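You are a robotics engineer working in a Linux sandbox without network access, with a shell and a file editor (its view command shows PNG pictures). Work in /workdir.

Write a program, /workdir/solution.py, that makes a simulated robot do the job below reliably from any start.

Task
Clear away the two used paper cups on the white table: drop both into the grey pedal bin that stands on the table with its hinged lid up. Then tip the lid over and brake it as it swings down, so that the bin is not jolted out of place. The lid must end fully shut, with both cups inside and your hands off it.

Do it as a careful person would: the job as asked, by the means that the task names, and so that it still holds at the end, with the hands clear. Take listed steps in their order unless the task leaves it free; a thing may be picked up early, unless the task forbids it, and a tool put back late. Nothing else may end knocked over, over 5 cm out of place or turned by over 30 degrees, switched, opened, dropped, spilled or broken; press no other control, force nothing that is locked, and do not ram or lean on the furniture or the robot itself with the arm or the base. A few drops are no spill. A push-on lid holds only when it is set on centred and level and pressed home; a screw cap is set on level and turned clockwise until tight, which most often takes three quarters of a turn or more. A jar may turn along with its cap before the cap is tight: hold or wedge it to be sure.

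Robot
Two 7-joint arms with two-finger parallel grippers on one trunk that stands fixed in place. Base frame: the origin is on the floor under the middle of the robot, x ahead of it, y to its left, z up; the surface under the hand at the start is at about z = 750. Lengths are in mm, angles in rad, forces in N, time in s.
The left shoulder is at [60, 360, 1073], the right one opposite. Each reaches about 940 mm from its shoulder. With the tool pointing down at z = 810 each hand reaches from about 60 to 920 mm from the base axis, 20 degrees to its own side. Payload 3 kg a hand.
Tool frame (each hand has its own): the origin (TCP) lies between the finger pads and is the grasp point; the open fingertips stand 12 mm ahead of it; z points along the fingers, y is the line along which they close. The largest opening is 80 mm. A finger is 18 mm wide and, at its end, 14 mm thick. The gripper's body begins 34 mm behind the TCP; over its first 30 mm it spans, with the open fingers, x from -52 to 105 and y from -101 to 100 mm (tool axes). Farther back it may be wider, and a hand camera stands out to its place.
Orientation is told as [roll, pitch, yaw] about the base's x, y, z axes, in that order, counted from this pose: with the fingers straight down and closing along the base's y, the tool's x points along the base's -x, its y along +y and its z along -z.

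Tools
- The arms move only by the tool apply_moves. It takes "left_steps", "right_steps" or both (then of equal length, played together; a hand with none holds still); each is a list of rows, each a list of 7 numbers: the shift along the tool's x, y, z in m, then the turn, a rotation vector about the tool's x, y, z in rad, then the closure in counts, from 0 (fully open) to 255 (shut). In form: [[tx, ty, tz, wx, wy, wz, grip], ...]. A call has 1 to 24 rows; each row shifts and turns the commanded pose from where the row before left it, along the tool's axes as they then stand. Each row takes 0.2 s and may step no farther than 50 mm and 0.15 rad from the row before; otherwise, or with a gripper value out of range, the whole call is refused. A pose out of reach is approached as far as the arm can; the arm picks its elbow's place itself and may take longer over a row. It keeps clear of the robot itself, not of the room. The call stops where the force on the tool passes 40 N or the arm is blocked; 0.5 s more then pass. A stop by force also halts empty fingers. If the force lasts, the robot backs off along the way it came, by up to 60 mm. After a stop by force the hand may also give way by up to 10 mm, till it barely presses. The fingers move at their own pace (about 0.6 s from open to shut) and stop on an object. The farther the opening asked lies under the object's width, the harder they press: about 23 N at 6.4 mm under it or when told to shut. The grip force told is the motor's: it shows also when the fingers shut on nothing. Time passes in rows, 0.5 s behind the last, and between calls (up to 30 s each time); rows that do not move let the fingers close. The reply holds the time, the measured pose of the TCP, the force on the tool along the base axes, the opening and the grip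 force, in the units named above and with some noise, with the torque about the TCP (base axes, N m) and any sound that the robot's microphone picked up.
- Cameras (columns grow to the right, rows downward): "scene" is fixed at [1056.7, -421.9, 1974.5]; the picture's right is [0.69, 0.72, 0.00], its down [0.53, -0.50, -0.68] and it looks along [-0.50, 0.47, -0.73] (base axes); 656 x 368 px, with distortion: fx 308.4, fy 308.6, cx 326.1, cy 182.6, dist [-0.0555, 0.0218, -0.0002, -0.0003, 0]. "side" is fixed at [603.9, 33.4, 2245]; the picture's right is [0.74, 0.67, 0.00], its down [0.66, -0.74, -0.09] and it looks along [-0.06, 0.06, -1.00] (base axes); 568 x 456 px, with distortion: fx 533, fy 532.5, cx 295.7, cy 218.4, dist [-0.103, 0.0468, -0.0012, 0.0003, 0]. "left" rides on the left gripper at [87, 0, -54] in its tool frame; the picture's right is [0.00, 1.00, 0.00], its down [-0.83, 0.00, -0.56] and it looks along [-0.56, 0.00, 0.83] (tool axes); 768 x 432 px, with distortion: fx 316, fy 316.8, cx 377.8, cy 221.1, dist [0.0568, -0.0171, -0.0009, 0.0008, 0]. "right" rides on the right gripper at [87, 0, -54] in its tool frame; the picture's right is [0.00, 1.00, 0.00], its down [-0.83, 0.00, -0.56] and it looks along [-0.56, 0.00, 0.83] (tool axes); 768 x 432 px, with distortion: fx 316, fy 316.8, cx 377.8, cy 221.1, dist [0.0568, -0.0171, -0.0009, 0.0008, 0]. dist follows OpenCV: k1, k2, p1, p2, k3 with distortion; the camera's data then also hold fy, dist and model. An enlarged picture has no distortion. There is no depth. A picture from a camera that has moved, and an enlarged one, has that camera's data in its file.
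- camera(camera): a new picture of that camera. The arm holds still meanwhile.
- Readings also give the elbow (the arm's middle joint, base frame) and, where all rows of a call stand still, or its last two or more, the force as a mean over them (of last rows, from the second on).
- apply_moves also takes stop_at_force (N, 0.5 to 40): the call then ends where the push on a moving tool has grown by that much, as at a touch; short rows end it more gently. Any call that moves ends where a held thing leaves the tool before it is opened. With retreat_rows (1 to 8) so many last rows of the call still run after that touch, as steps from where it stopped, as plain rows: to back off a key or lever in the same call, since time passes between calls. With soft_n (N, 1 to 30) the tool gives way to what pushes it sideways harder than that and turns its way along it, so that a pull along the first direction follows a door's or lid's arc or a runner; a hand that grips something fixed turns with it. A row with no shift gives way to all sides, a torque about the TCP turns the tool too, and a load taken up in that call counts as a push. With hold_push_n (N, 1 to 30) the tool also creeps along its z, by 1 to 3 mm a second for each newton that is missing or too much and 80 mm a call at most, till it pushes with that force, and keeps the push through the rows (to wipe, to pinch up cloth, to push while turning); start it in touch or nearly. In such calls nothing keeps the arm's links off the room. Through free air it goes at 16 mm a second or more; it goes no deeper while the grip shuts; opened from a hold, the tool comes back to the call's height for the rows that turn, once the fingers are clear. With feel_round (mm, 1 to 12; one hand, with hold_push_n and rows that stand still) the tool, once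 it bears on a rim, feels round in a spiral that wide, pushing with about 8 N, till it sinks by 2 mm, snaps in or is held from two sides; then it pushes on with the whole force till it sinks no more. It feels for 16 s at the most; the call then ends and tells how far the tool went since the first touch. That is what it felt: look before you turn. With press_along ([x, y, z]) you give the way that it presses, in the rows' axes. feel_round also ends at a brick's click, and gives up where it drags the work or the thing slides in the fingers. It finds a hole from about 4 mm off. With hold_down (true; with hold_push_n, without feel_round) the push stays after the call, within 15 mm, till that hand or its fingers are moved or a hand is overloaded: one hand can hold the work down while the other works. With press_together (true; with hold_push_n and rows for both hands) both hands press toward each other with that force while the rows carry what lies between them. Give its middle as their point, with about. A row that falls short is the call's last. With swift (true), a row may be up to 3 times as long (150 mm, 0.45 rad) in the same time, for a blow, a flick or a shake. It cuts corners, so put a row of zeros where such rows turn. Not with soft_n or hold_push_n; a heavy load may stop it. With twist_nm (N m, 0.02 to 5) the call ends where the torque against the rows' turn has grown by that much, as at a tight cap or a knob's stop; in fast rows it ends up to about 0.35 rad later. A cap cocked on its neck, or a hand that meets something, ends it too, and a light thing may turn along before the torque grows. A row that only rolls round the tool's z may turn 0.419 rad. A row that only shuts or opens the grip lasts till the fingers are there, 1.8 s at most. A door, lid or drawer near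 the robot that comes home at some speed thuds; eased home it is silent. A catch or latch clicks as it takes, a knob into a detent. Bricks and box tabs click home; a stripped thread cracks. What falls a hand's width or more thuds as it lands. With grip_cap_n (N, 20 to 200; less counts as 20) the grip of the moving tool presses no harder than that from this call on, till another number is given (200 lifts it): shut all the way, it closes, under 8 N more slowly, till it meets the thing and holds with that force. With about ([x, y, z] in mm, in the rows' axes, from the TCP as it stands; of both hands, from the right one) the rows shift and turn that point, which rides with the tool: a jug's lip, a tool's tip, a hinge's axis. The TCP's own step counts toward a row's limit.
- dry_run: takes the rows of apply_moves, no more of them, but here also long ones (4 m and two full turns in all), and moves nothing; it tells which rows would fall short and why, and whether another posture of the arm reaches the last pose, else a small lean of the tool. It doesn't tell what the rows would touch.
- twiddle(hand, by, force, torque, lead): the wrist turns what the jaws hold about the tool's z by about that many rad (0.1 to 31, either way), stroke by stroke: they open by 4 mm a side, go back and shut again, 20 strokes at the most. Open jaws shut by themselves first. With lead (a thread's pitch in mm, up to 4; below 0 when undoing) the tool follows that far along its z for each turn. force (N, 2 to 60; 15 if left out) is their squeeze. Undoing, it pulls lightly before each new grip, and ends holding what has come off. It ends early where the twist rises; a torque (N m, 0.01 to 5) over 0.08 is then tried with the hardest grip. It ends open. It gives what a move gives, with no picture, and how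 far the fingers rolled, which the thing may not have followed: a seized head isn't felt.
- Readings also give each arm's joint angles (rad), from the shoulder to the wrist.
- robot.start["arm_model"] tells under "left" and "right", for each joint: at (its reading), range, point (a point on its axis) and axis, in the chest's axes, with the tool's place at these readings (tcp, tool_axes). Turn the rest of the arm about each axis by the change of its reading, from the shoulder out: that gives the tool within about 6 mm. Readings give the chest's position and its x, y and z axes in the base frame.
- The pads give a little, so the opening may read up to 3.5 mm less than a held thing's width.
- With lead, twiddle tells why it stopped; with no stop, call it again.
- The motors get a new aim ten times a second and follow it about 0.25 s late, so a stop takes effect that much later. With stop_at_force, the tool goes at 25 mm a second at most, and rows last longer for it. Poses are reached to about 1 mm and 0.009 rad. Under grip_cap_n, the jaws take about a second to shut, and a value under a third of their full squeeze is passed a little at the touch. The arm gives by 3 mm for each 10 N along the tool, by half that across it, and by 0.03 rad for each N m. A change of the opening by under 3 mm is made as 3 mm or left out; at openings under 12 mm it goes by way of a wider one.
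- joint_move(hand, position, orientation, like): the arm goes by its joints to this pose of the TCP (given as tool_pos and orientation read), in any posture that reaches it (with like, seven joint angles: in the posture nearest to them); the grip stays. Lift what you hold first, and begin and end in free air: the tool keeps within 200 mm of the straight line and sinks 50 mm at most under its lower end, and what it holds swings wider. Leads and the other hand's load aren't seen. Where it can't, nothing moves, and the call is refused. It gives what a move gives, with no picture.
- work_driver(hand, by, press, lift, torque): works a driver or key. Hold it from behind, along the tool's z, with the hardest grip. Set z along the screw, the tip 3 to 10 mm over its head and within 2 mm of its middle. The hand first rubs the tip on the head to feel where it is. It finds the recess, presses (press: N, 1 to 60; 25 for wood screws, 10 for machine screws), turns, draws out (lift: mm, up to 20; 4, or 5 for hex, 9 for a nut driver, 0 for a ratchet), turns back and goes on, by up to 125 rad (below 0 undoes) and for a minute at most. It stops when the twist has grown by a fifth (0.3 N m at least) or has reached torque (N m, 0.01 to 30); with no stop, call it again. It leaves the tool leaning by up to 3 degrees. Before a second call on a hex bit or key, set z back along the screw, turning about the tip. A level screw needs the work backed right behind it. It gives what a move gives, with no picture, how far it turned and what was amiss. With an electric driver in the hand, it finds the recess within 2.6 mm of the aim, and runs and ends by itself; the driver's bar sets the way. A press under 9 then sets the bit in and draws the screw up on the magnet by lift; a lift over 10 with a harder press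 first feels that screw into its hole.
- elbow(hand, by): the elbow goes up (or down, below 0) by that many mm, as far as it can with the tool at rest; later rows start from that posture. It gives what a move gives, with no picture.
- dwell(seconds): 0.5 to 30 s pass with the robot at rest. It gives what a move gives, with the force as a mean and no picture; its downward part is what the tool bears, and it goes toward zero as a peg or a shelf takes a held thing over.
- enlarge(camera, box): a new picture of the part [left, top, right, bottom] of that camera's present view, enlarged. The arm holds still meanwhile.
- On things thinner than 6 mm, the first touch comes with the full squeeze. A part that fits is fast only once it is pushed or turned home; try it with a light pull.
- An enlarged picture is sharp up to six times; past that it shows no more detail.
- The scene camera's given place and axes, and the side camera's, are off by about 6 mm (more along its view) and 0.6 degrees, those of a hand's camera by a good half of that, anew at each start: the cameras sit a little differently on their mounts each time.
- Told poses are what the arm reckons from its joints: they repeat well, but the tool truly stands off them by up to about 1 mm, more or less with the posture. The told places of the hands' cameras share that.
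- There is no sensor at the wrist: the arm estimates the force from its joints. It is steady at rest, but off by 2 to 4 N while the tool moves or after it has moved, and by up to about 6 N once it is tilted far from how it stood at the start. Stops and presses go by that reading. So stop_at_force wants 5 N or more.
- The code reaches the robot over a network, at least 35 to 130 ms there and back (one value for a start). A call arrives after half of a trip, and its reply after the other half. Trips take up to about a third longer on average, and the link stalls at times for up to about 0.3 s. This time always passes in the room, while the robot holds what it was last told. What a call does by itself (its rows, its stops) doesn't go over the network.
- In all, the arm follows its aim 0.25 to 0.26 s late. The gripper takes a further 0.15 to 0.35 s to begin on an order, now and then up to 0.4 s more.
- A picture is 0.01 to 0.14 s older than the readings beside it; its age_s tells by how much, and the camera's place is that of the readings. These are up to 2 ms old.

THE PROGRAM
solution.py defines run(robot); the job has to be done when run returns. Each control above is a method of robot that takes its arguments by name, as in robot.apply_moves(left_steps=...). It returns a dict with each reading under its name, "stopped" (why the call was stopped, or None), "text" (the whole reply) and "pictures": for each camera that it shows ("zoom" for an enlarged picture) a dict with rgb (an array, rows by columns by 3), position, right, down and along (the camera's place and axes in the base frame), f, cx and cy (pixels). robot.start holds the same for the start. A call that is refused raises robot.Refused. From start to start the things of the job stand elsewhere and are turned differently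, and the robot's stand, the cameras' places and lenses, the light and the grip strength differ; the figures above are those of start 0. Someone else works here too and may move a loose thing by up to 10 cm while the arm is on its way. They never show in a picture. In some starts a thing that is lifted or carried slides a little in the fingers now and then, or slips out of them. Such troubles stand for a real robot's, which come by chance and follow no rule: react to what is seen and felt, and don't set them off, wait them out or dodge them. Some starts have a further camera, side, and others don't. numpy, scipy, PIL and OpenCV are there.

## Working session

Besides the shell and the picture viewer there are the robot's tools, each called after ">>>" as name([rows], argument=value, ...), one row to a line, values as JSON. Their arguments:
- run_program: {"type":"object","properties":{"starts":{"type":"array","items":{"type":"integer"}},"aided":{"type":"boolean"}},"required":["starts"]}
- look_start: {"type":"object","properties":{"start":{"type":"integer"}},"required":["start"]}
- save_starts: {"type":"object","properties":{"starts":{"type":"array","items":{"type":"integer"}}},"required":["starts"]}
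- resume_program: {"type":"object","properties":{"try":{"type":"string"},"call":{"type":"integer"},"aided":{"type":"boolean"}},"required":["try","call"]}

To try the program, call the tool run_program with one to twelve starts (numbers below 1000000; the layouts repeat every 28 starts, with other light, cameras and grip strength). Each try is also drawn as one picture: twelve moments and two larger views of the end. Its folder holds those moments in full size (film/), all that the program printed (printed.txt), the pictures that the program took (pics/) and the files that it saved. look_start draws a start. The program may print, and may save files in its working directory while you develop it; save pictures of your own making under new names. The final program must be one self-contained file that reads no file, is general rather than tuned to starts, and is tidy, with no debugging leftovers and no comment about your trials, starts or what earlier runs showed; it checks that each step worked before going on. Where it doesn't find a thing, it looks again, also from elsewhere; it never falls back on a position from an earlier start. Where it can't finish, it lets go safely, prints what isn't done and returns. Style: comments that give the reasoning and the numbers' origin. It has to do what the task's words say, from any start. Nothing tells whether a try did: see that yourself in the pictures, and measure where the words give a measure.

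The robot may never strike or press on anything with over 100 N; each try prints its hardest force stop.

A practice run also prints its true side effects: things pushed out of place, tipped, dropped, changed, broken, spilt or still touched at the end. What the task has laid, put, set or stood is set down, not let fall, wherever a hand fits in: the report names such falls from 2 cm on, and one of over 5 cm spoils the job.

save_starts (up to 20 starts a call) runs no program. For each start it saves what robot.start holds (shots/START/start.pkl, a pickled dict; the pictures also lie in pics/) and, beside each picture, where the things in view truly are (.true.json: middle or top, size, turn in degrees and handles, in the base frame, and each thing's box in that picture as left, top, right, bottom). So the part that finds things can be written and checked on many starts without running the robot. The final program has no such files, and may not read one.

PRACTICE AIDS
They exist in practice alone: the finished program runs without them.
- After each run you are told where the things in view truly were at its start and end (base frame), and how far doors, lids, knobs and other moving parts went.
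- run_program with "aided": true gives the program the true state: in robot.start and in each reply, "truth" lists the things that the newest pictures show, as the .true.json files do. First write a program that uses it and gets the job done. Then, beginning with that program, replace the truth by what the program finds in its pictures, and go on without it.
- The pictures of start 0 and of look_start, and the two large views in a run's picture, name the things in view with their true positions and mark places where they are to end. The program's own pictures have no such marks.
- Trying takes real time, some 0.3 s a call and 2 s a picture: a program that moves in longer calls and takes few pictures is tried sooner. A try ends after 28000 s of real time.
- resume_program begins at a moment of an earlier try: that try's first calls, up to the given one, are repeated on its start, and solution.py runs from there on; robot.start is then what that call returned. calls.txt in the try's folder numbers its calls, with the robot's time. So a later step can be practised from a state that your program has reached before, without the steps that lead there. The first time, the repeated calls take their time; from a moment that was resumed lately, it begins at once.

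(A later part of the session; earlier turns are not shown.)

View /workdir/dev/m_scene0.png

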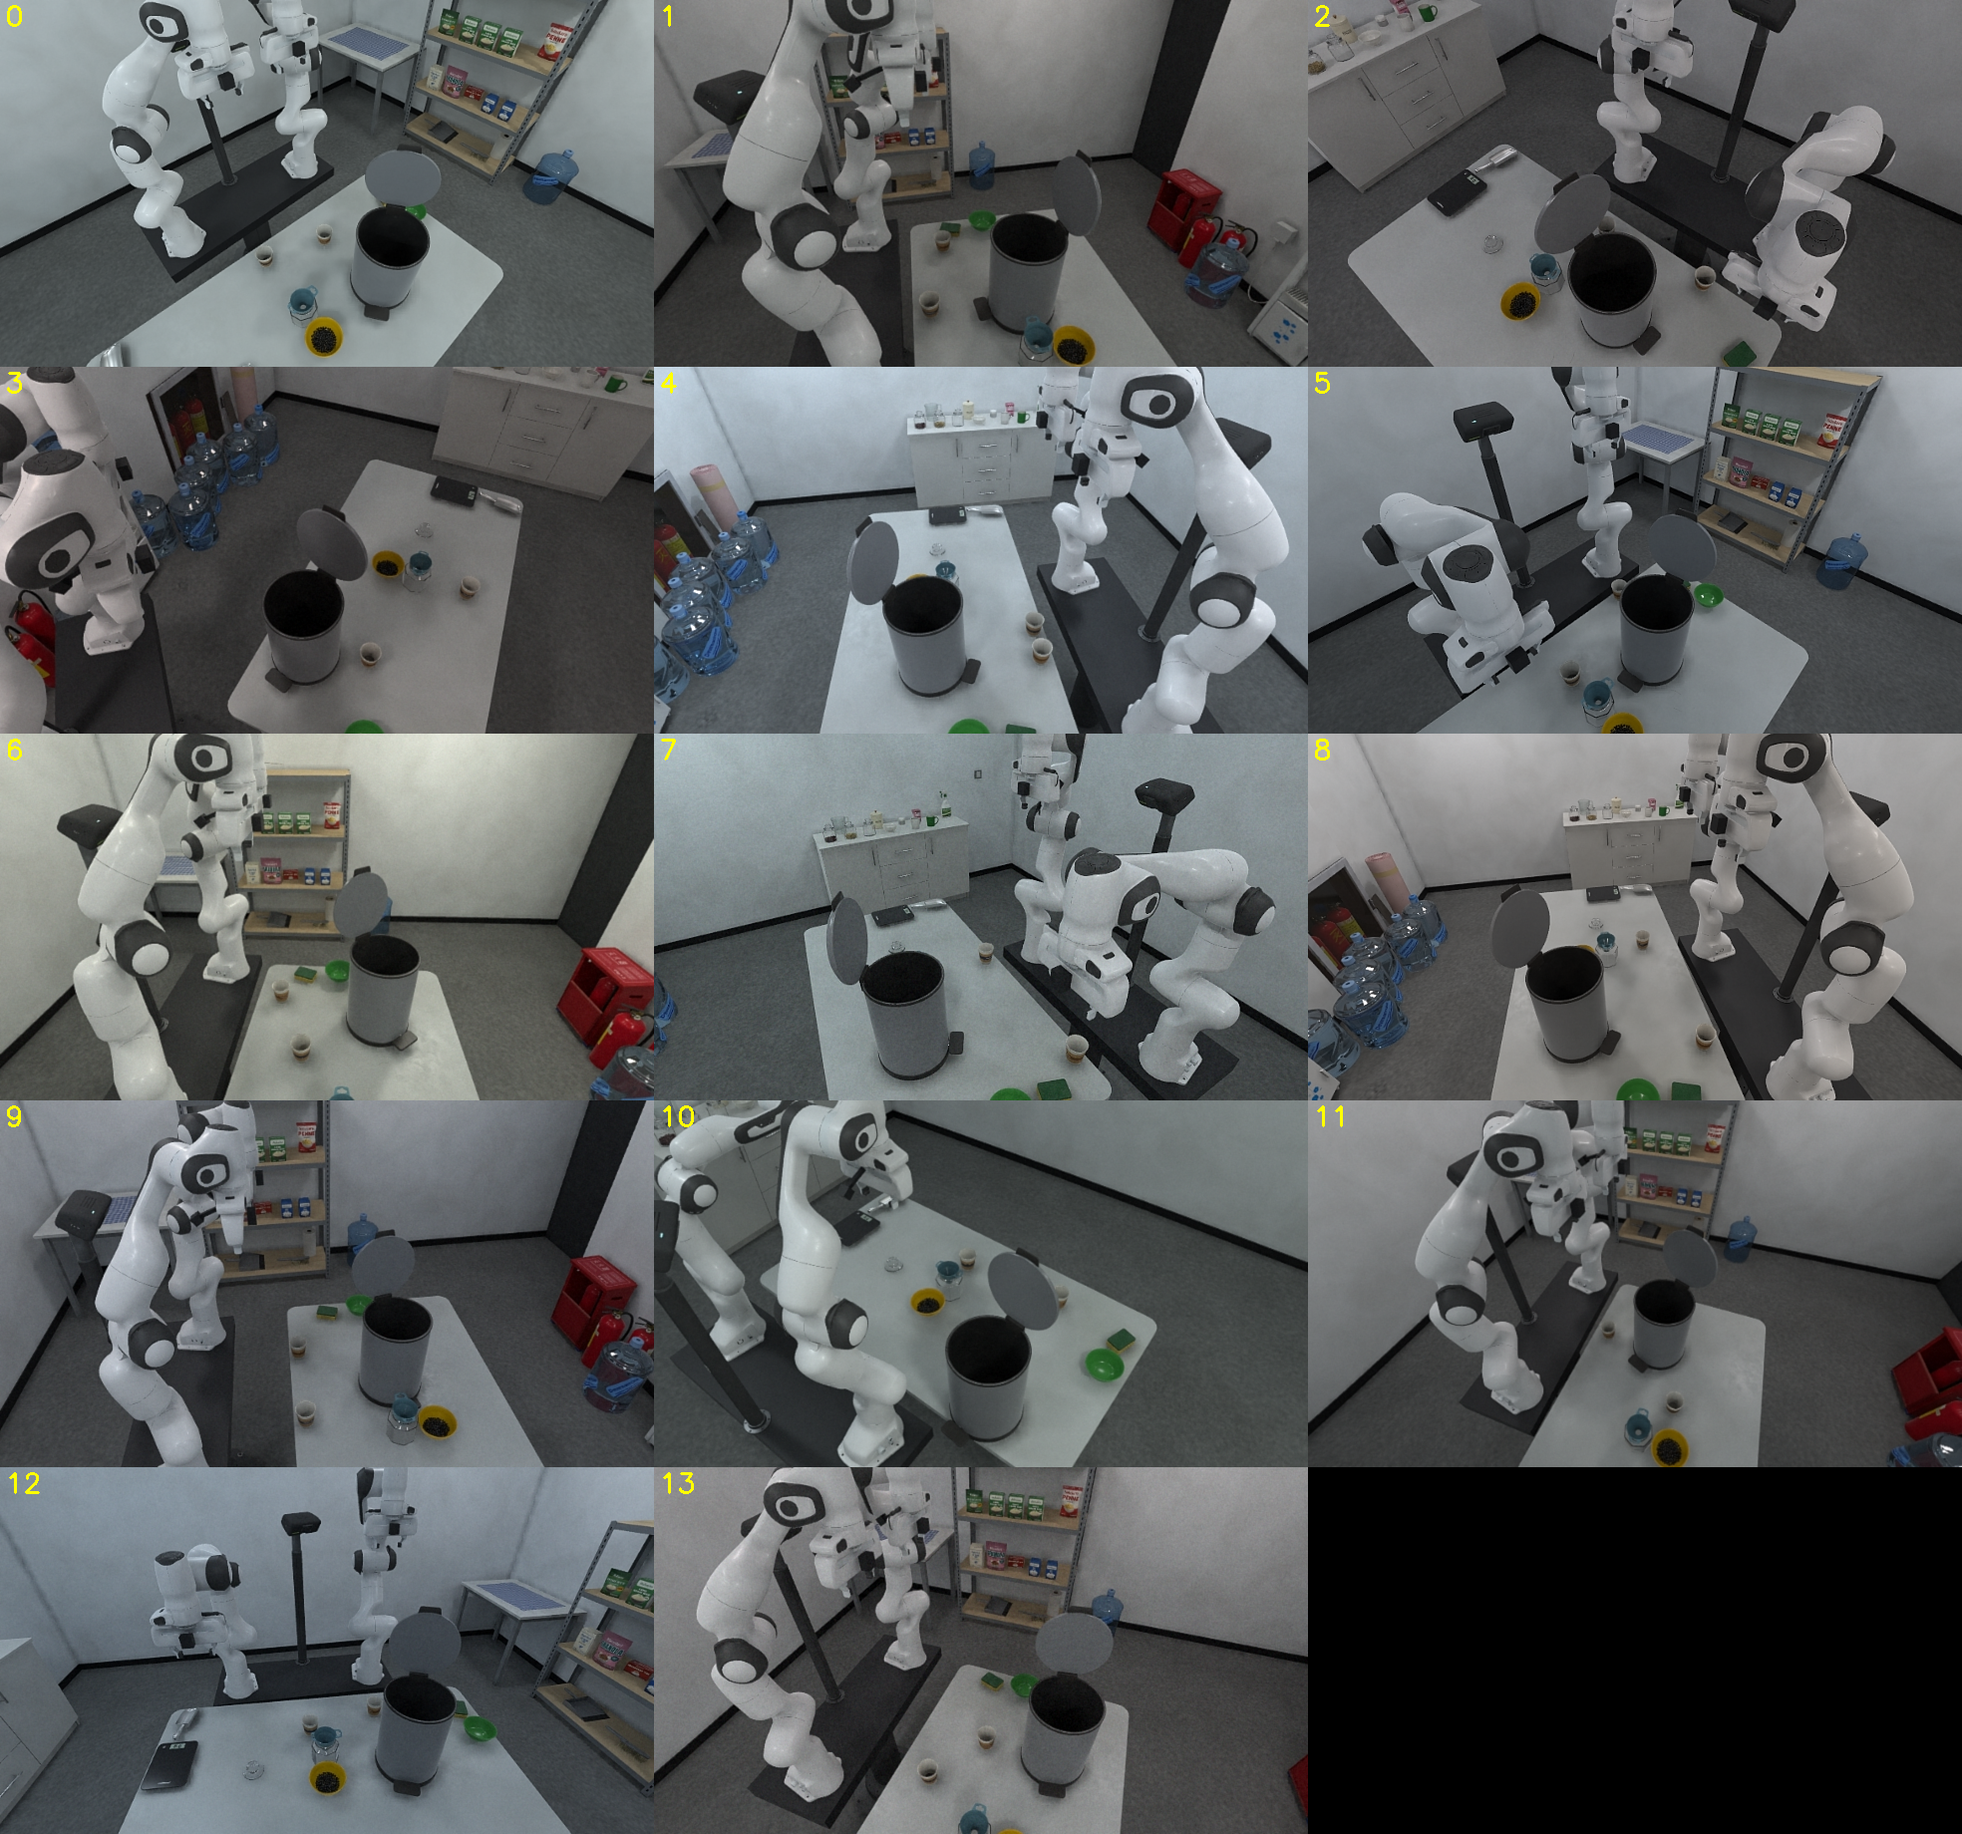

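View /workdir/dev/m_scene14.png

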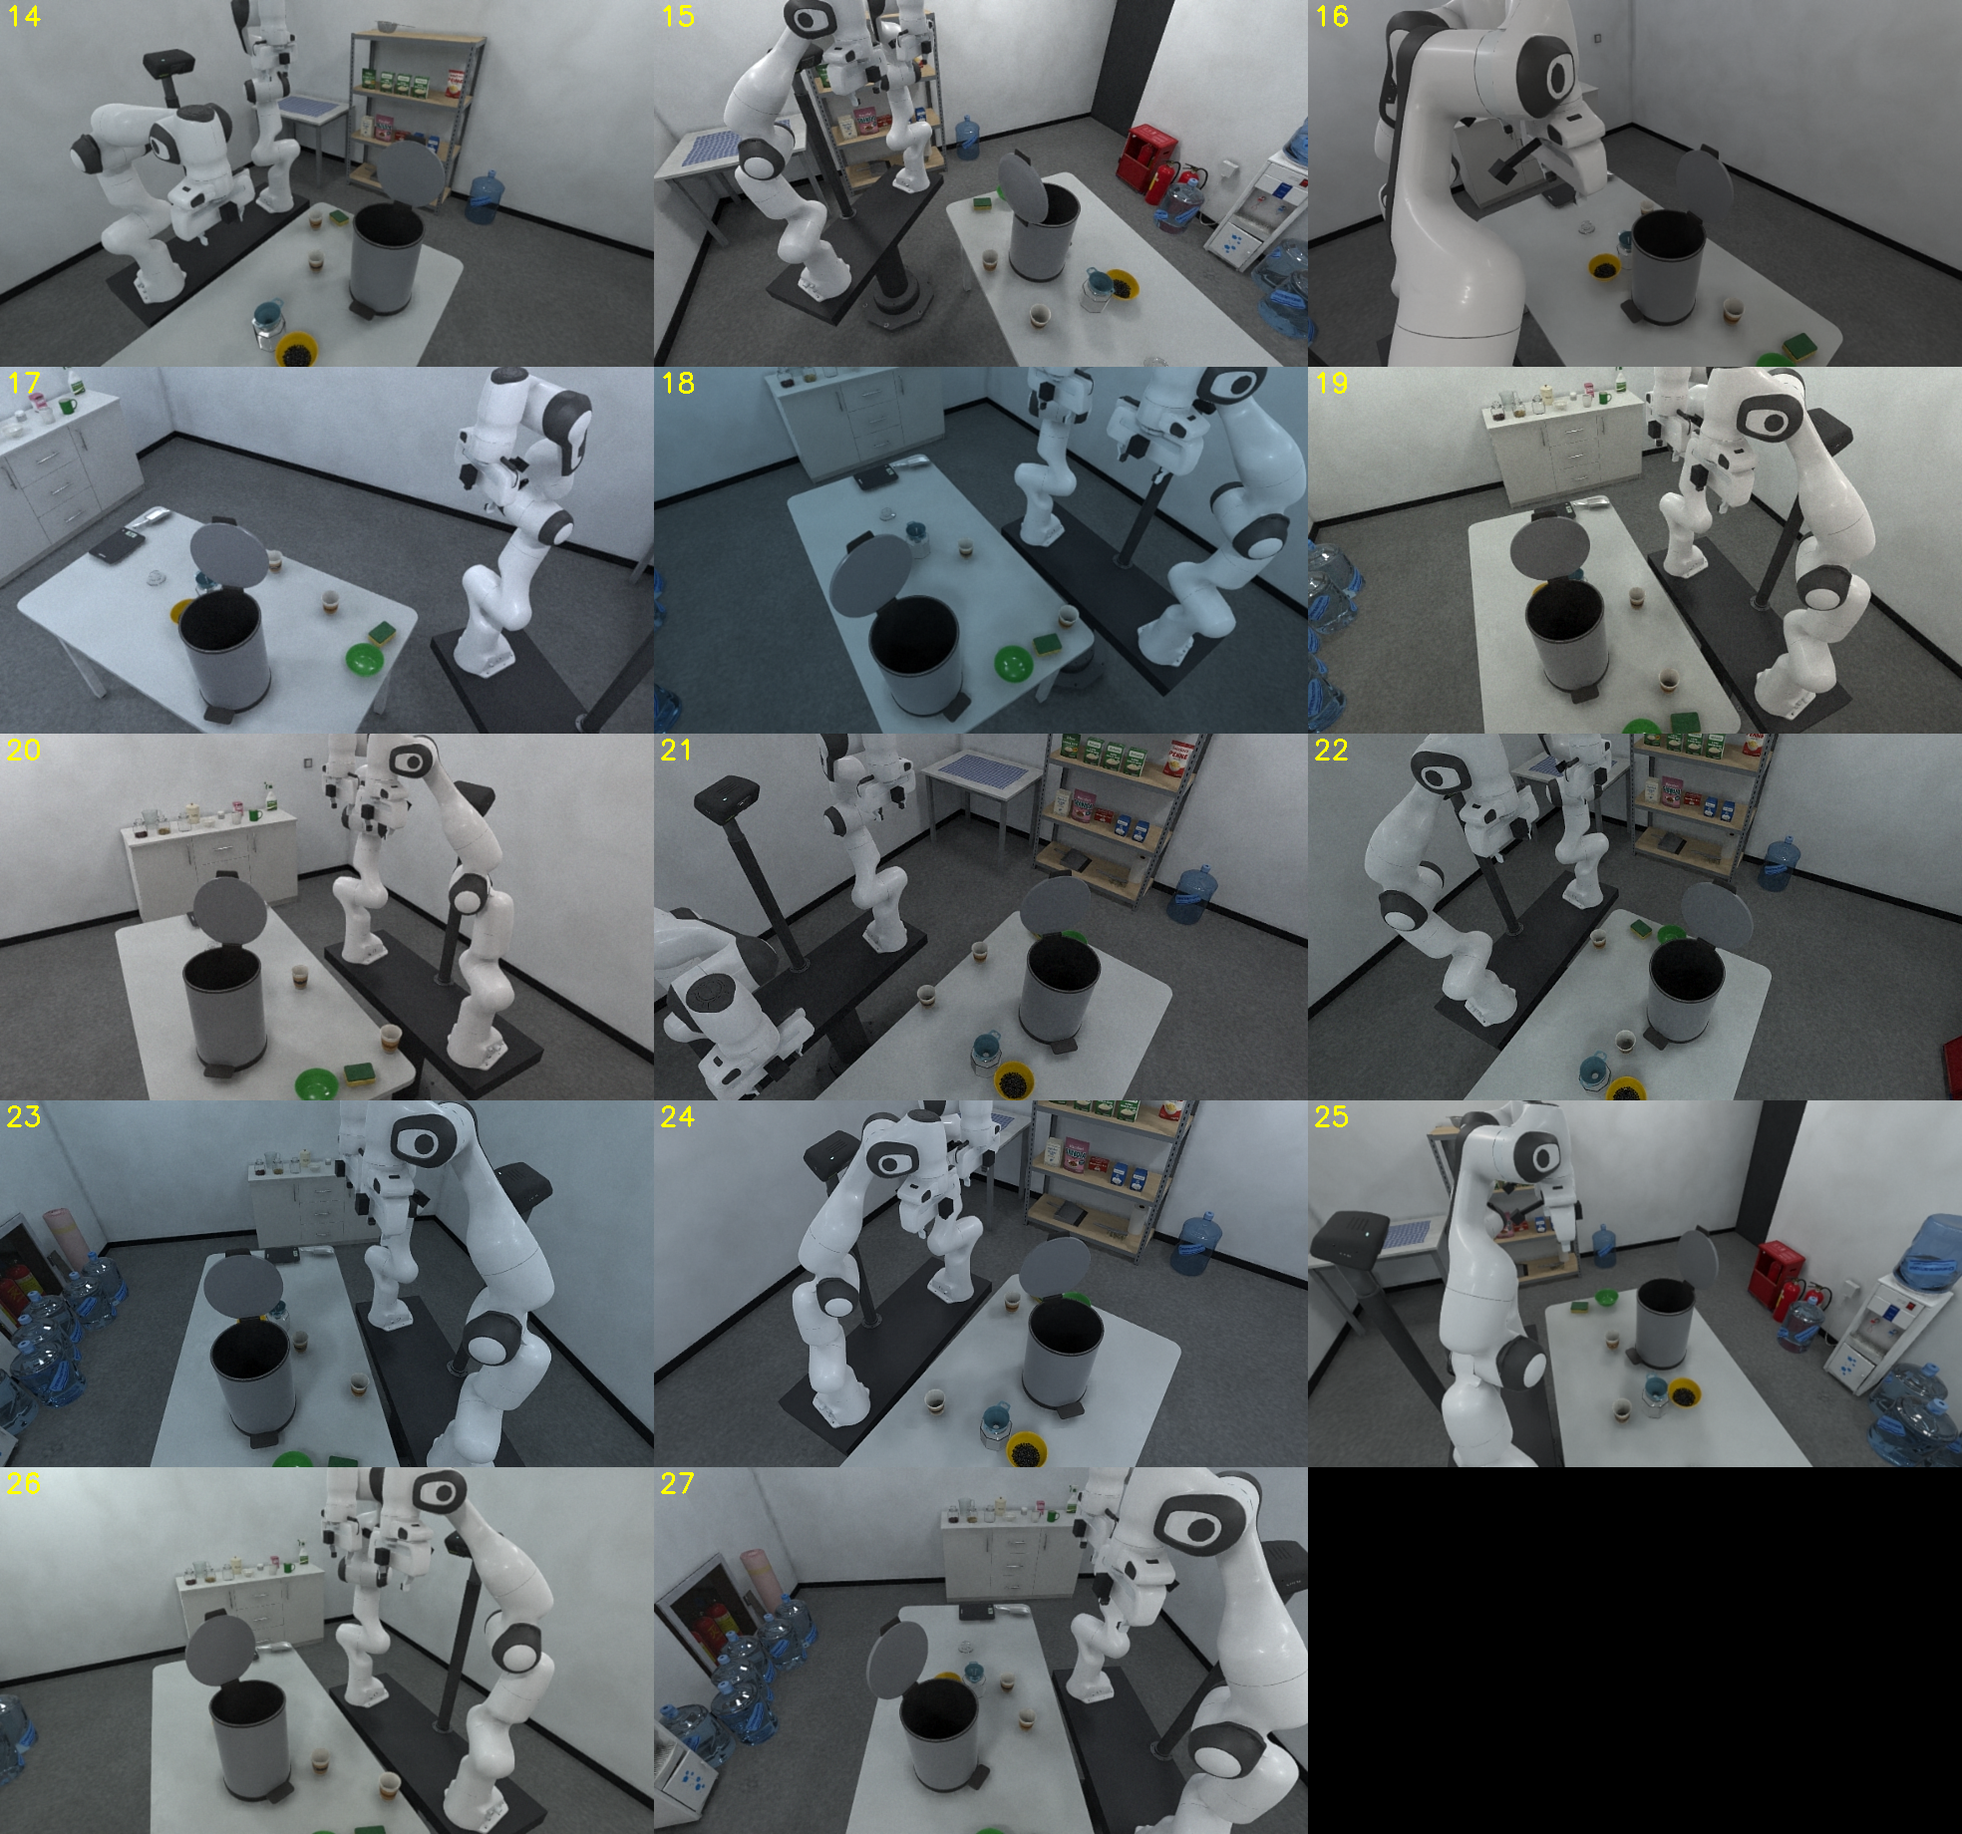

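View /workdir/dev/m_right0.png

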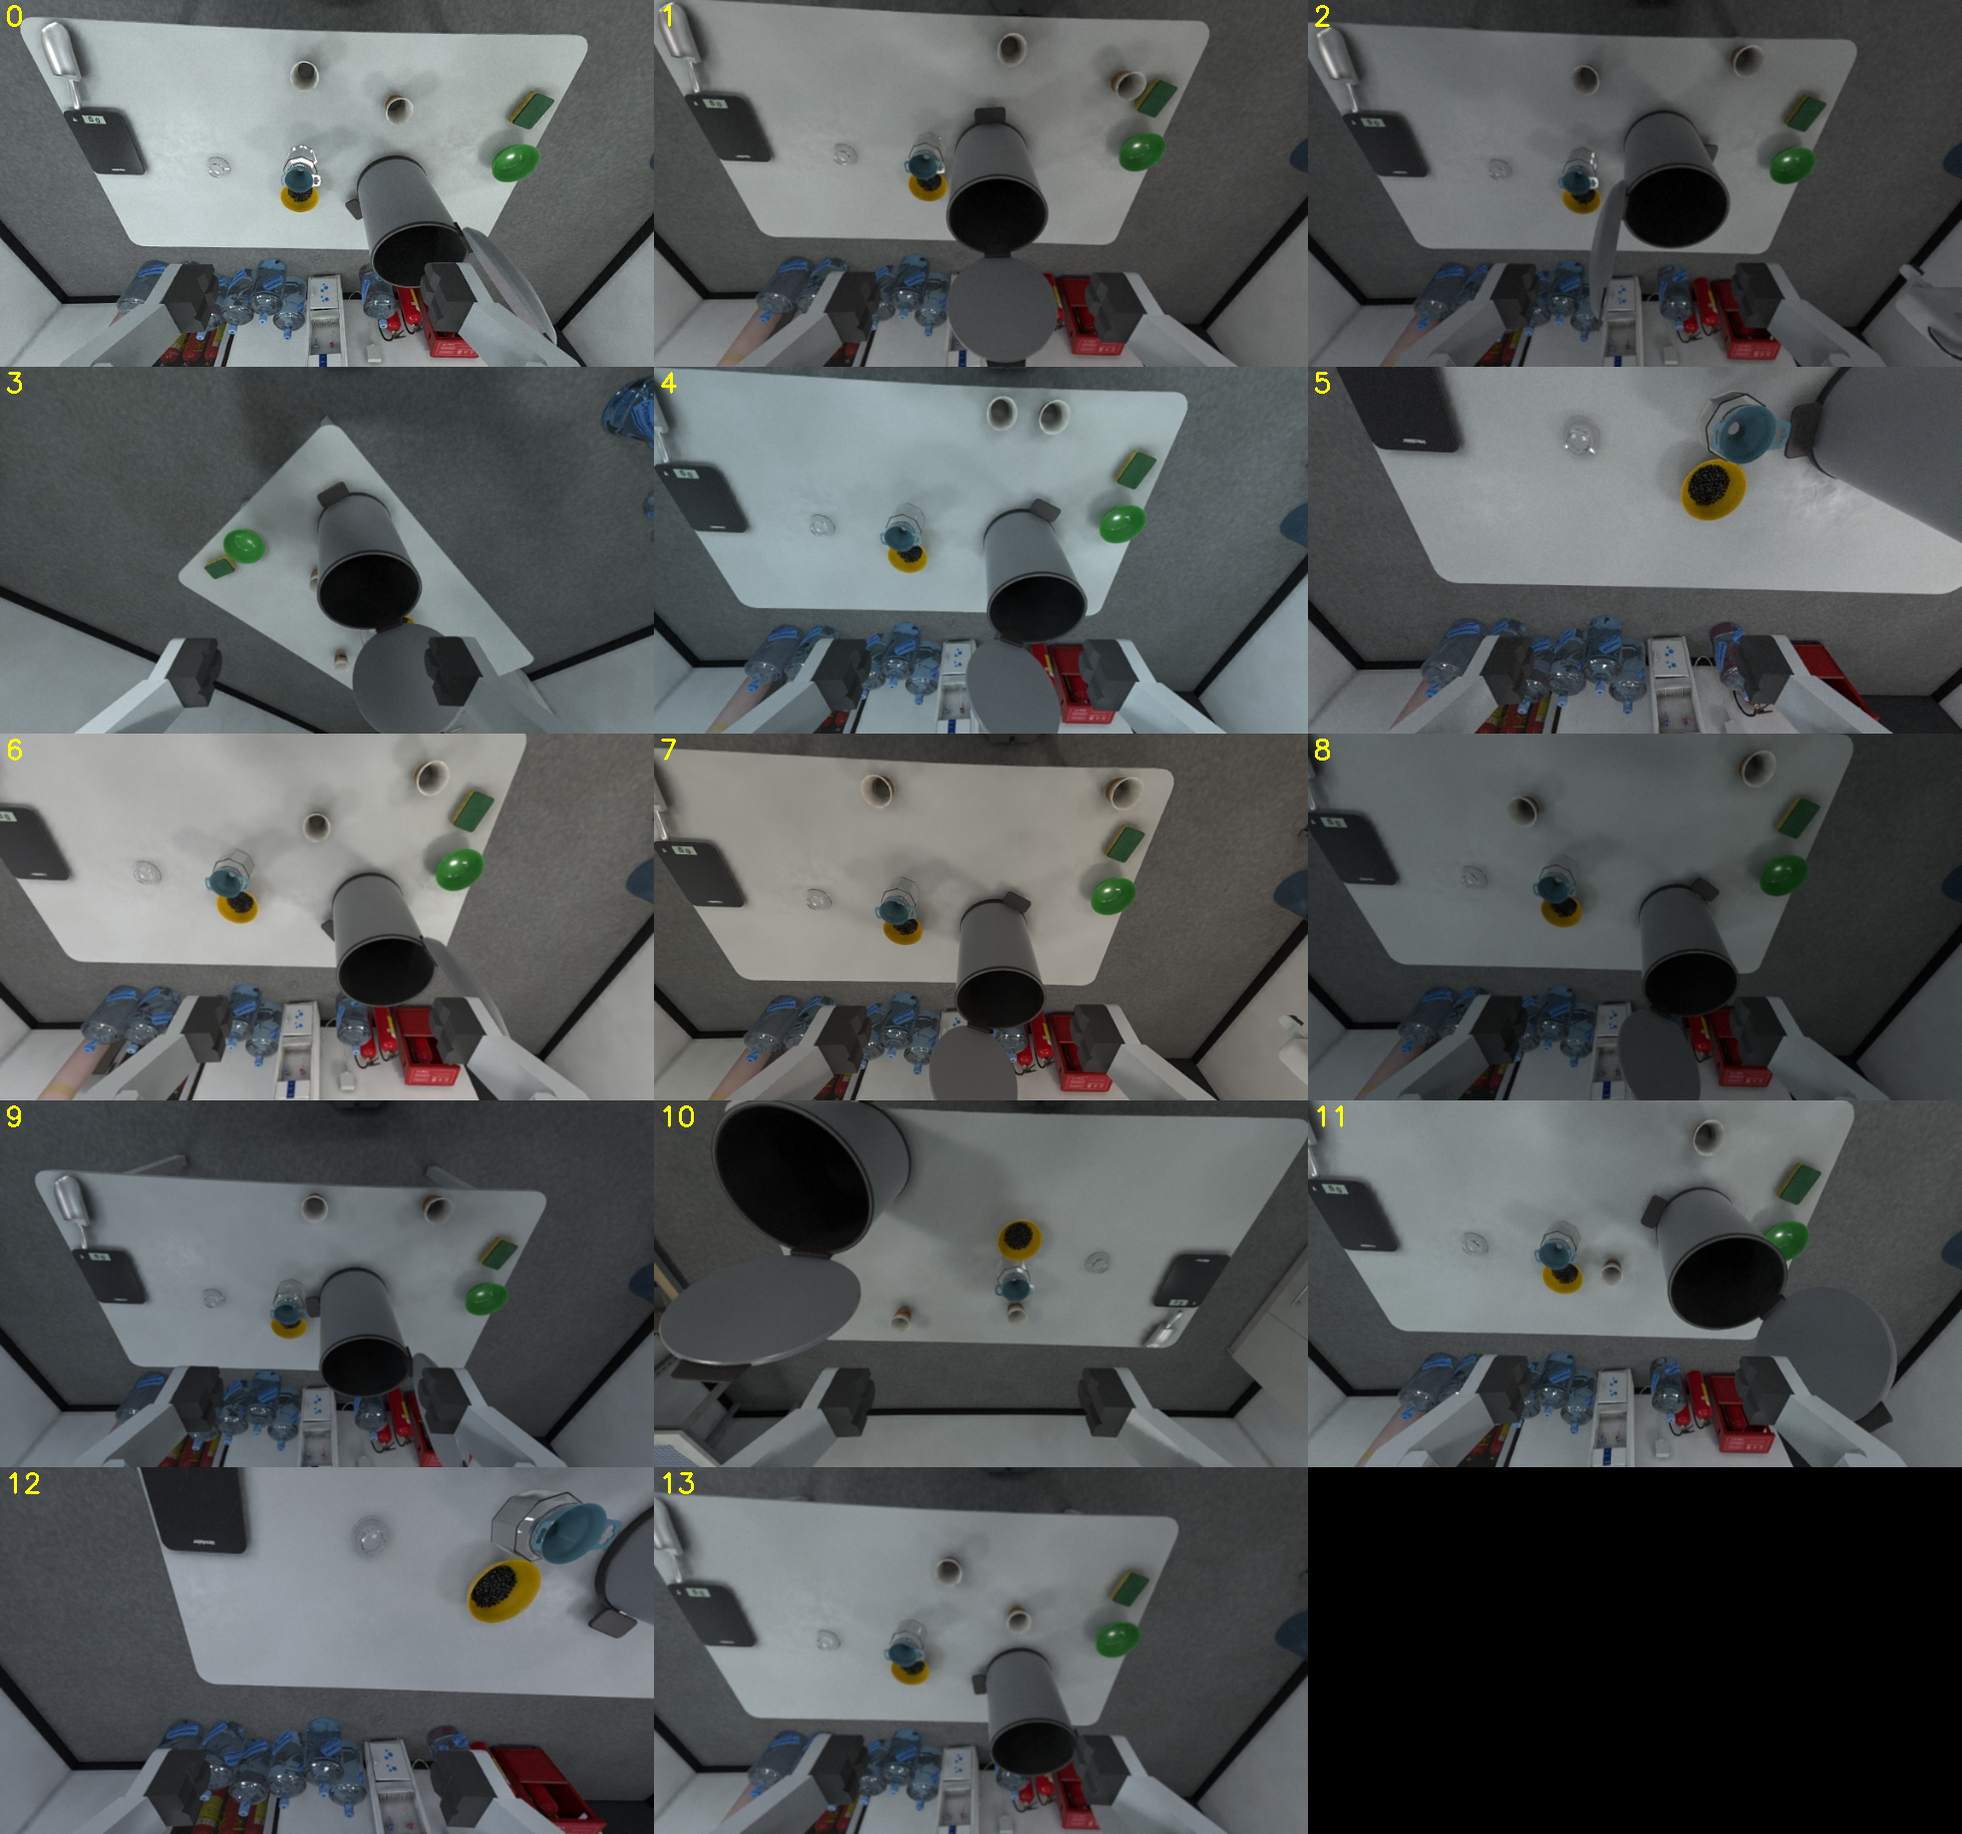

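```bash
cd /workdir; cat > solution.py <<'E'
import numpy as np, pickle
from scipy.spatial.transform import Rotation as Rot
R0=np.diag([-1.,1,-1])
def rpy(R): return Rot.from_matrix(R@R0.T).as_euler('xyz').tolist()
def frame(z,x):
    z=np.array(z,float); z/=np.linalg.norm(z); x=np.array(x,float); x-=z*(x@z); x/=np.linalg.norm(x)
    return np.c_[x,np.cross(z,x),z]
def run(robot):
    log=[]
    def pic(r,tag):
        print(tag, r['text'][:900]); log.append((tag,r))
    print([m for m in dir(robot) if not m.startswith('_')])
    print(robot.start.keys())
    pic(robot.enlarge(camera='scene',box=[350,130,460,240]),'zl')
    pic(robot.enlarge(camera='scene',box=[245,215,345,275]),'zc')
    pic(robot.enlarge(camera='right',box=[330,55,500,160]),'zc2')
    # look at the lid from the front
    for hand,p,z,x in [('right',[790,20,1480],[-0.1,0.3,-1],[0.5,-0.8,0]),('right',[780,-30,1330],[-0.3,0.7,-0.7],[0.5,-0.8,0]),('right',[620,-100,1480],[0,0,-1],[-1,0,0]),('left',[480,200,1450],[0.3,0,-1],[-1,0,0]),('left',[480,200,1330],[0.7,0,-1],[-1,0,0]),('right',[394,-148,1000],[0,0,-1],[-1,0,0])]:
        try:
            r=robot.joint_move(hand=hand,position=p,orientation=rpy(frame(z,x)))
            print(r['text'])
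            pic(robot.camera(camera=hand),'cam')
        except robot.Refused as e: print('refused',e)
    r=robot.apply_moves(right_steps=[[0,0,0.02,0,0,0,0]]*4)
    print(r['text'],r.keys(),r['pictures'].keys())
    r=robot.dry_run(right_steps=[[-0.9,0,0.02,0,0,0,0]])
    print(r)
    pickle.dump(log,open('log.pkl','wb'))
E
```

```text
(no output)
```

>>> run_program(starts=[0], aided=true)

```text
start 0: the program ran to its end; ended at 11 s after 14 calls; force stops 0; side effects: none; picture: runs/003_start0/film.png
truly, at the start (base frame, mm): paper cup middle [394.0, -148.0, 793.0], turned -152.0 degrees; bin top [790.0, 147.0, 774.0], turned 34.0 degrees; paper cup middle [487.0, 112.0, 793.0], turned 24.0 degrees; pedal bin lid middle [708.0, 270.0, 1224.0], turned to 94.0 degrees (shut 0.0, open 94.0)
truly, at the end (base frame, mm): paper cup middle [394.0, -148.0, 793.0], turned -152.0 degrees; bin top [790.0, 147.0, 774.0], turned 34.0 degrees; paper cup middle [487.0, 112.0, 793.0], turned 24.0 degrees; pedal bin lid middle [708.0, 270.0, 1224.0], turned to 94.0 degrees (shut 0.0, open 94.0); funnel middle [677.0, -170.0, 856.0], turned -90.0 degrees; glass jar middle [677.0, -174.0, 806.0], turned -95.0 degrees; bowl middle [802.0, -185.0, 779.0], turned -90.0 degrees
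truly, parts that move: pedal bin lid turns from 0 (shut) to 94 (open) degrees: 94 at the start, 94 to 94 on the way, 94 at the end
eft_wrist_force: [-0.6, 0.5, 1.5]
left_moment: [-0.04, 0.08, -0.03]
left_finger_gap: 80.0
left_grip_force: 0.0
left_joint angles: [0.15, -0.649, 0.208, 2.217, -0.089, 0.988, 0.382]
left_elbow: [-68.0, 362.0, 1372.8]
right_tool_pos: [394.2, -147.9, 920.0]
right_orientation: [0.005, 0.0, 0.003]
right_wrist_force: [0.1, 0.8, 0.8]
right_moment: [-0.13, -0.12, 0.06]
right_finger_gap: 80.0
right_grip_force: 0.1
right_joint angles: [0.435, -0.183, 0.138, 2.73, 0.052, 0.592, 0.524]
right_elbow: [76.1, -339.9, 1398.9]
right joints allow a turn about the tool's z of: [1.571, -4.363]
chest position: [0.2, 0.2, 1073.1]
chest axes: [[1.0, 0.0, -0.0001], [0.0, 1.0, -0.0001], [0.0001, 0.0001, 1.0]] dict_keys(['stopped', 'text', 'clock', 'left_tool_pos', 'left_orientation', 'left_wrist_force', 'left_moment', 'left_finger_gap', 'left_grip_force', 'left_joint angles', 'left_elbow', 'right_tool_pos', 'right_orientation', 'right_wrist_force', 'right_moment', 'right_finger_gap', 'right_grip_force', 'right_joint angles', 'right_elbow', "right joints allow a turn about the tool's z of", 'chest position', 'chest axes', 'truth', 'pictures']) dict_keys([])
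{'stopped': None, 'text': 'right hand would fall short: row 1 (row 1: the arm is stretched; short by 456.0 mm and 0.0 rad; no clear posture reaches the last pose from here)', 'right hand would fall short': 'row 1 (row 1: the arm is stretched; short by 456.0 mm and 0.0 rad; no clear posture reaches the last pose from here)', 'truth': [{'name': 'paper cup', 'centre': [394.0, -148.0, 793.0], 'size': [74.0, 72.0, 85.0], 'yaw': -152.0, 'tilt': 0, 'foot_top_z': [750.0, 835.0]}, {'name': 'bin', 'top': [790.0, 147.0, 774.0], 'size': [176.0, 176.0], 'yaw': 34.0}, {'name': 'paper cup', 'centre': [487.0, 112.0, 793.0], 'size': [74.0, 72.0, 85.0], 'yaw': 24.0, 'tilt': 0, 'foot_top_z': [750.0, 835.0]}, {'name': 'pedal bin lid', 'centre': [708.0, 270.0, 1224.0], 'handles': [[709.0, 267.0, 1360.0]], 'moves': 'turns', 'axis': [-0.83, -0.56, 0.0], 'pivot': [720.0, 251.0, 1099.0], 'now': 94.0, 'shut_open': [0.0, 94.0]}, {'name': 'funnel', 'centre': [677.0, -170.0, 856.0], 'size': [121.0, 87.0, 72.0], 'yaw': -90.0, 'tilt': 0, 'foot_top_z': [819.0, 892.0]}, {'name': 'glass jar', 'centre': [677.0, -174.0, 806.0], 'size': [110.0, 110.0, 112.0], 'yaw': -95.0, 'tilt': 0, 'foot_top_z': [750.0, 862.0]}, {'name': 'bowl', 'centre': [802.0, -185.0, 779.0], 'size': [136.0, 136.0, 58.0], 'yaw': -90.0, 'tilt': 0, 'foot_top_z': [750.0, 808.0]}], 'pictures': {}}
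```

```bash
cd /workdir/runs/003_start0; ls . pics film; cat calls.txt | cut -c1-220; grep -n -E "refused|^\[|dict_keys|clock|^zl|^zc" printed.txt | cut -c1-300; cat pics/*zoom*.json | head -c 1500
```

```text
.:
calls.txt
film
film.png
log.pkl
pics
printed.txt
solution.py

film:
00_0s.png
01_0s.png
02_5s.png
03_5s.png
04_5s.png
05_5s.png
06_11s.png
07_11s.png
08_11s.png
09_11s.png
10_11s.png
11_11s.png

pics:
000_left.json
000_left.png
000_right.json
000_right.png
000_scene.json
000_scene.png
000_side.json
000_side.png
001_zoom.json
001_zoom.png
002_zoom.json
002_zoom.png
003_zoom.json
003_zoom.png
008_left.json
008_left.png
010_left.json
010_left.png
013_right.json
013_right.png
1 0.1 s enlarge
2 0.3 s enlarge
3 0.4 s enlarge
4 2.6 s joint_move
5 2.8 s camera
6 4.9 s joint_move
7 5.0 s camera
8 8.9 s joint_move
9 9.1 s camera
10 10.7 s apply_moves
11 10.8 s dry_run
1:['Refused', 'start']
2:dict_keys(['stopped', 'text', 'clock', 'left_tool_pos', 'left_orientation', 'left_wrist_force', 'left_moment', 'left_finger_gap', 'left_grip_force', 'left_joint angles', 'left_elbow', 'right_tool_pos', 'right_orientation', 'right_wrist_force', 'right_moment', 'right_finger_gap', 'right_grip_force'
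3:zl 3.35 times; it has an f, cx and cy of its own
4:zc 6.15 times; it has an f, cx and cy of its own
5:zc2 4.23 times; it has an f, cx and cy of its own
6:refused it found no way there; nothing moved
7:refused it found no way there; nothing moved
8:refused it found no way there; nothing moved
9:clock: 2.6
29:clock: 4.9
49:clock: 8.9
69:clock: 10.7
88:chest axes: [[1.0, 0.0, -0.0001], [0.0, 1.0, -0.0001], [0.0001, 0.0001, 1.0]] dict_keys(['stopped', 'text', 'clock', 'left_tool_pos', 'left_orientation', 'left_wrist_force', 'left_moment', 'left_finger_gap', 'left_grip_force', 'left_joint angles', 'left_elbow', 'right_tool_pos', 'right_orientatio
{"position": [1056.7, -421.9, 1974.5], "right": [0.6894, 0.7244, 0.0], "down": [0.5278, -0.5023, -0.6849], "along": [-0.4961, 0.4722, -0.7286], "f": 1034.4, "cx": 60.5, "cy": 178.2, "age_s": 0.023}{"position": [1056.7, -421.9, 1974.5], "right": [0.6894, 0.7244, 0.0], "down": [0.5278, -0.5023, -0.6849], "along": [-0.4961, 0.4722, -0.7286], "f": 1895.7, "cx": 520.7, "cy": -199.4, "age_s": 0.051}{"position": [232.8, -104.5, 1575.1], "right": [0.0016, 1.0, 0.0007], "down": [0.8277, -0.0017, 0.561], "along": [0.561, -0.0003, -0.8277], "f": 1337.4, "cx": 229.1, "cy": 690.0, "age_s": 0.053}
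```

```bash
cd /workdir/runs/003_start0/pics; python3 -c "
import cv2,numpy as np
ims=[cv2.imread(f) for f in ['001_zoom.png','002_zoom.png','003_zoom.png','008_left.png','010_left.png','013_right.png']]
print([i.shape for i in ims])
ims=[np.pad(i,((0,432-i.shape[0]),(0,768-i.shape[1]),(0,0))) for i in ims]
cv2.imwrite('/workdir/dev/t.png',np.vstack([np.hstack(ims[i:i+2]) for i in (0,2,4)]))"; sed -n 9,70p ../printed.txt | grep -E "clock|pos|joint|orient"
```

```text
[(373, 656, 3), (373, 656, 3), (435, 768, 3), (432, 768, 3), (432, 768, 3), (432, 768, 3)]
clock: 2.6
left_tool_pos: [479.5, 200.8, 1450.6]
left_orientation: [-0.003, -0.289, 0.0]
left_joint angles: [0.41, -0.293, 0.005, 1.463, -0.113, 1.703, 0.386]
right_tool_pos: [319.2, -104.3, 1521.2]
right_orientation: [0.0, 0.0, 0.0]
right_joint angles: [0.712, -0.028, 0.061, 0.78, 0.003, 2.389, 0.777]
chest position: [-0.1, 0.2, 1073.1]
clock: 4.9
left_tool_pos: [480.2, 200.3, 1329.7]
left_orientation: [0.0, -0.611, 0.002]
left_joint angles: [0.15, -0.649, 0.208, 2.218, -0.089, 0.986, 0.382]
right_tool_pos: [319.4, -104.2, 1521.1]
right_orientation: [0.0, 0.0, 0.0]
right_joint angles: [0.712, -0.028, 0.061, 0.78, 0.003, 2.389, 0.777]
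chest position: [-0.0, 0.2, 1073.1]
clock: 8.9
left_tool_pos: [480.0, 200.0, 1329.9]
left_orientation: [0.0, -0.611, 0.0]
left_joint angles: [0.15, -0.649, 0.208, 2.217, -0.089, 0.988, 0.382]
right_tool_pos: [393.8, -148.3, 1000.0]
right_orientation: [0.005, 0.0, 0.003]
right_joint angles: [0.447, -0.37, 0.12, 2.656, 0.063, 0.85, 0.513]
chest position: [-0.0, 0.1, 1073.1]
clock: 10.7
left_tool_pos: [480.2, 200.2, 1329.9]Traceback (most recent call last):
  File "<string>", line 5, in <module>
    ims=[np.pad(i,((0,432-i.shape[0]),(0,768-i.shape[1]),(0,0))) for i in ims]
         ~~~~~~^^^^^^^^^^^^^^^^^^^^^^^^^^^^^^^^^^^^^^^^^^^^^^^^^
    pad_width = _as_pairs(pad_width, array.ndim, as_index=True)
    raise ValueError("index can't contain negative values")
ValueError: index can't contain negative values
```

View /workdir/dev/t.png

```text
The path /workdir/dev/t.png does not exist. Please provide a valid path.
```

```bash
cd /workdir/dev; cat > tile.py <<'E'
import cv2,numpy as np,sys
def tile(ims,cols,out,size=None,labels=None):
    ims=[cv2.imread(i) if isinstance(i,str) else i for i in ims]
    if size: ims=[cv2.resize(i,(size,int(i.shape[0]*size/i.shape[1])),interpolation=cv2.INTER_AREA if size<i.shape[1] else cv2.INTER_CUBIC) for i in ims]
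    H=max(i.shape[0] for i in ims);W=max(i.shape[1] for i in ims)
    ims=[np.pad(i,((0,H-i.shape[0]),(0,W-i.shape[1]),(0,0))) for i in ims]
    if labels:
        for i,l in zip(ims,labels): cv2.putText(i,str(l),(3,16),0,0.5,(0,255,255),1)
    while len(ims)%cols: ims.append(ims[0]*0)
    cv2.imwrite(out,np.vstack([np.hstack(ims[i:i+cols]) for i in range(0,len(ims),cols)]))
if __name__=='__main__':
    tile(sys.argv[3:],int(sys.argv[1]),'/workdir/dev/t.png',int(sys.argv[2]),[a.split('/')[-1] for a in sys.argv[3:]])
E
cd ../runs/003_start0/pics; python3 /workdir/dev/tile.py 2 0 001_zoom.png 002_zoom.png 003_zoom.png 008_left.png 010_left.png 013_right.png
```

```text
(no output)
```

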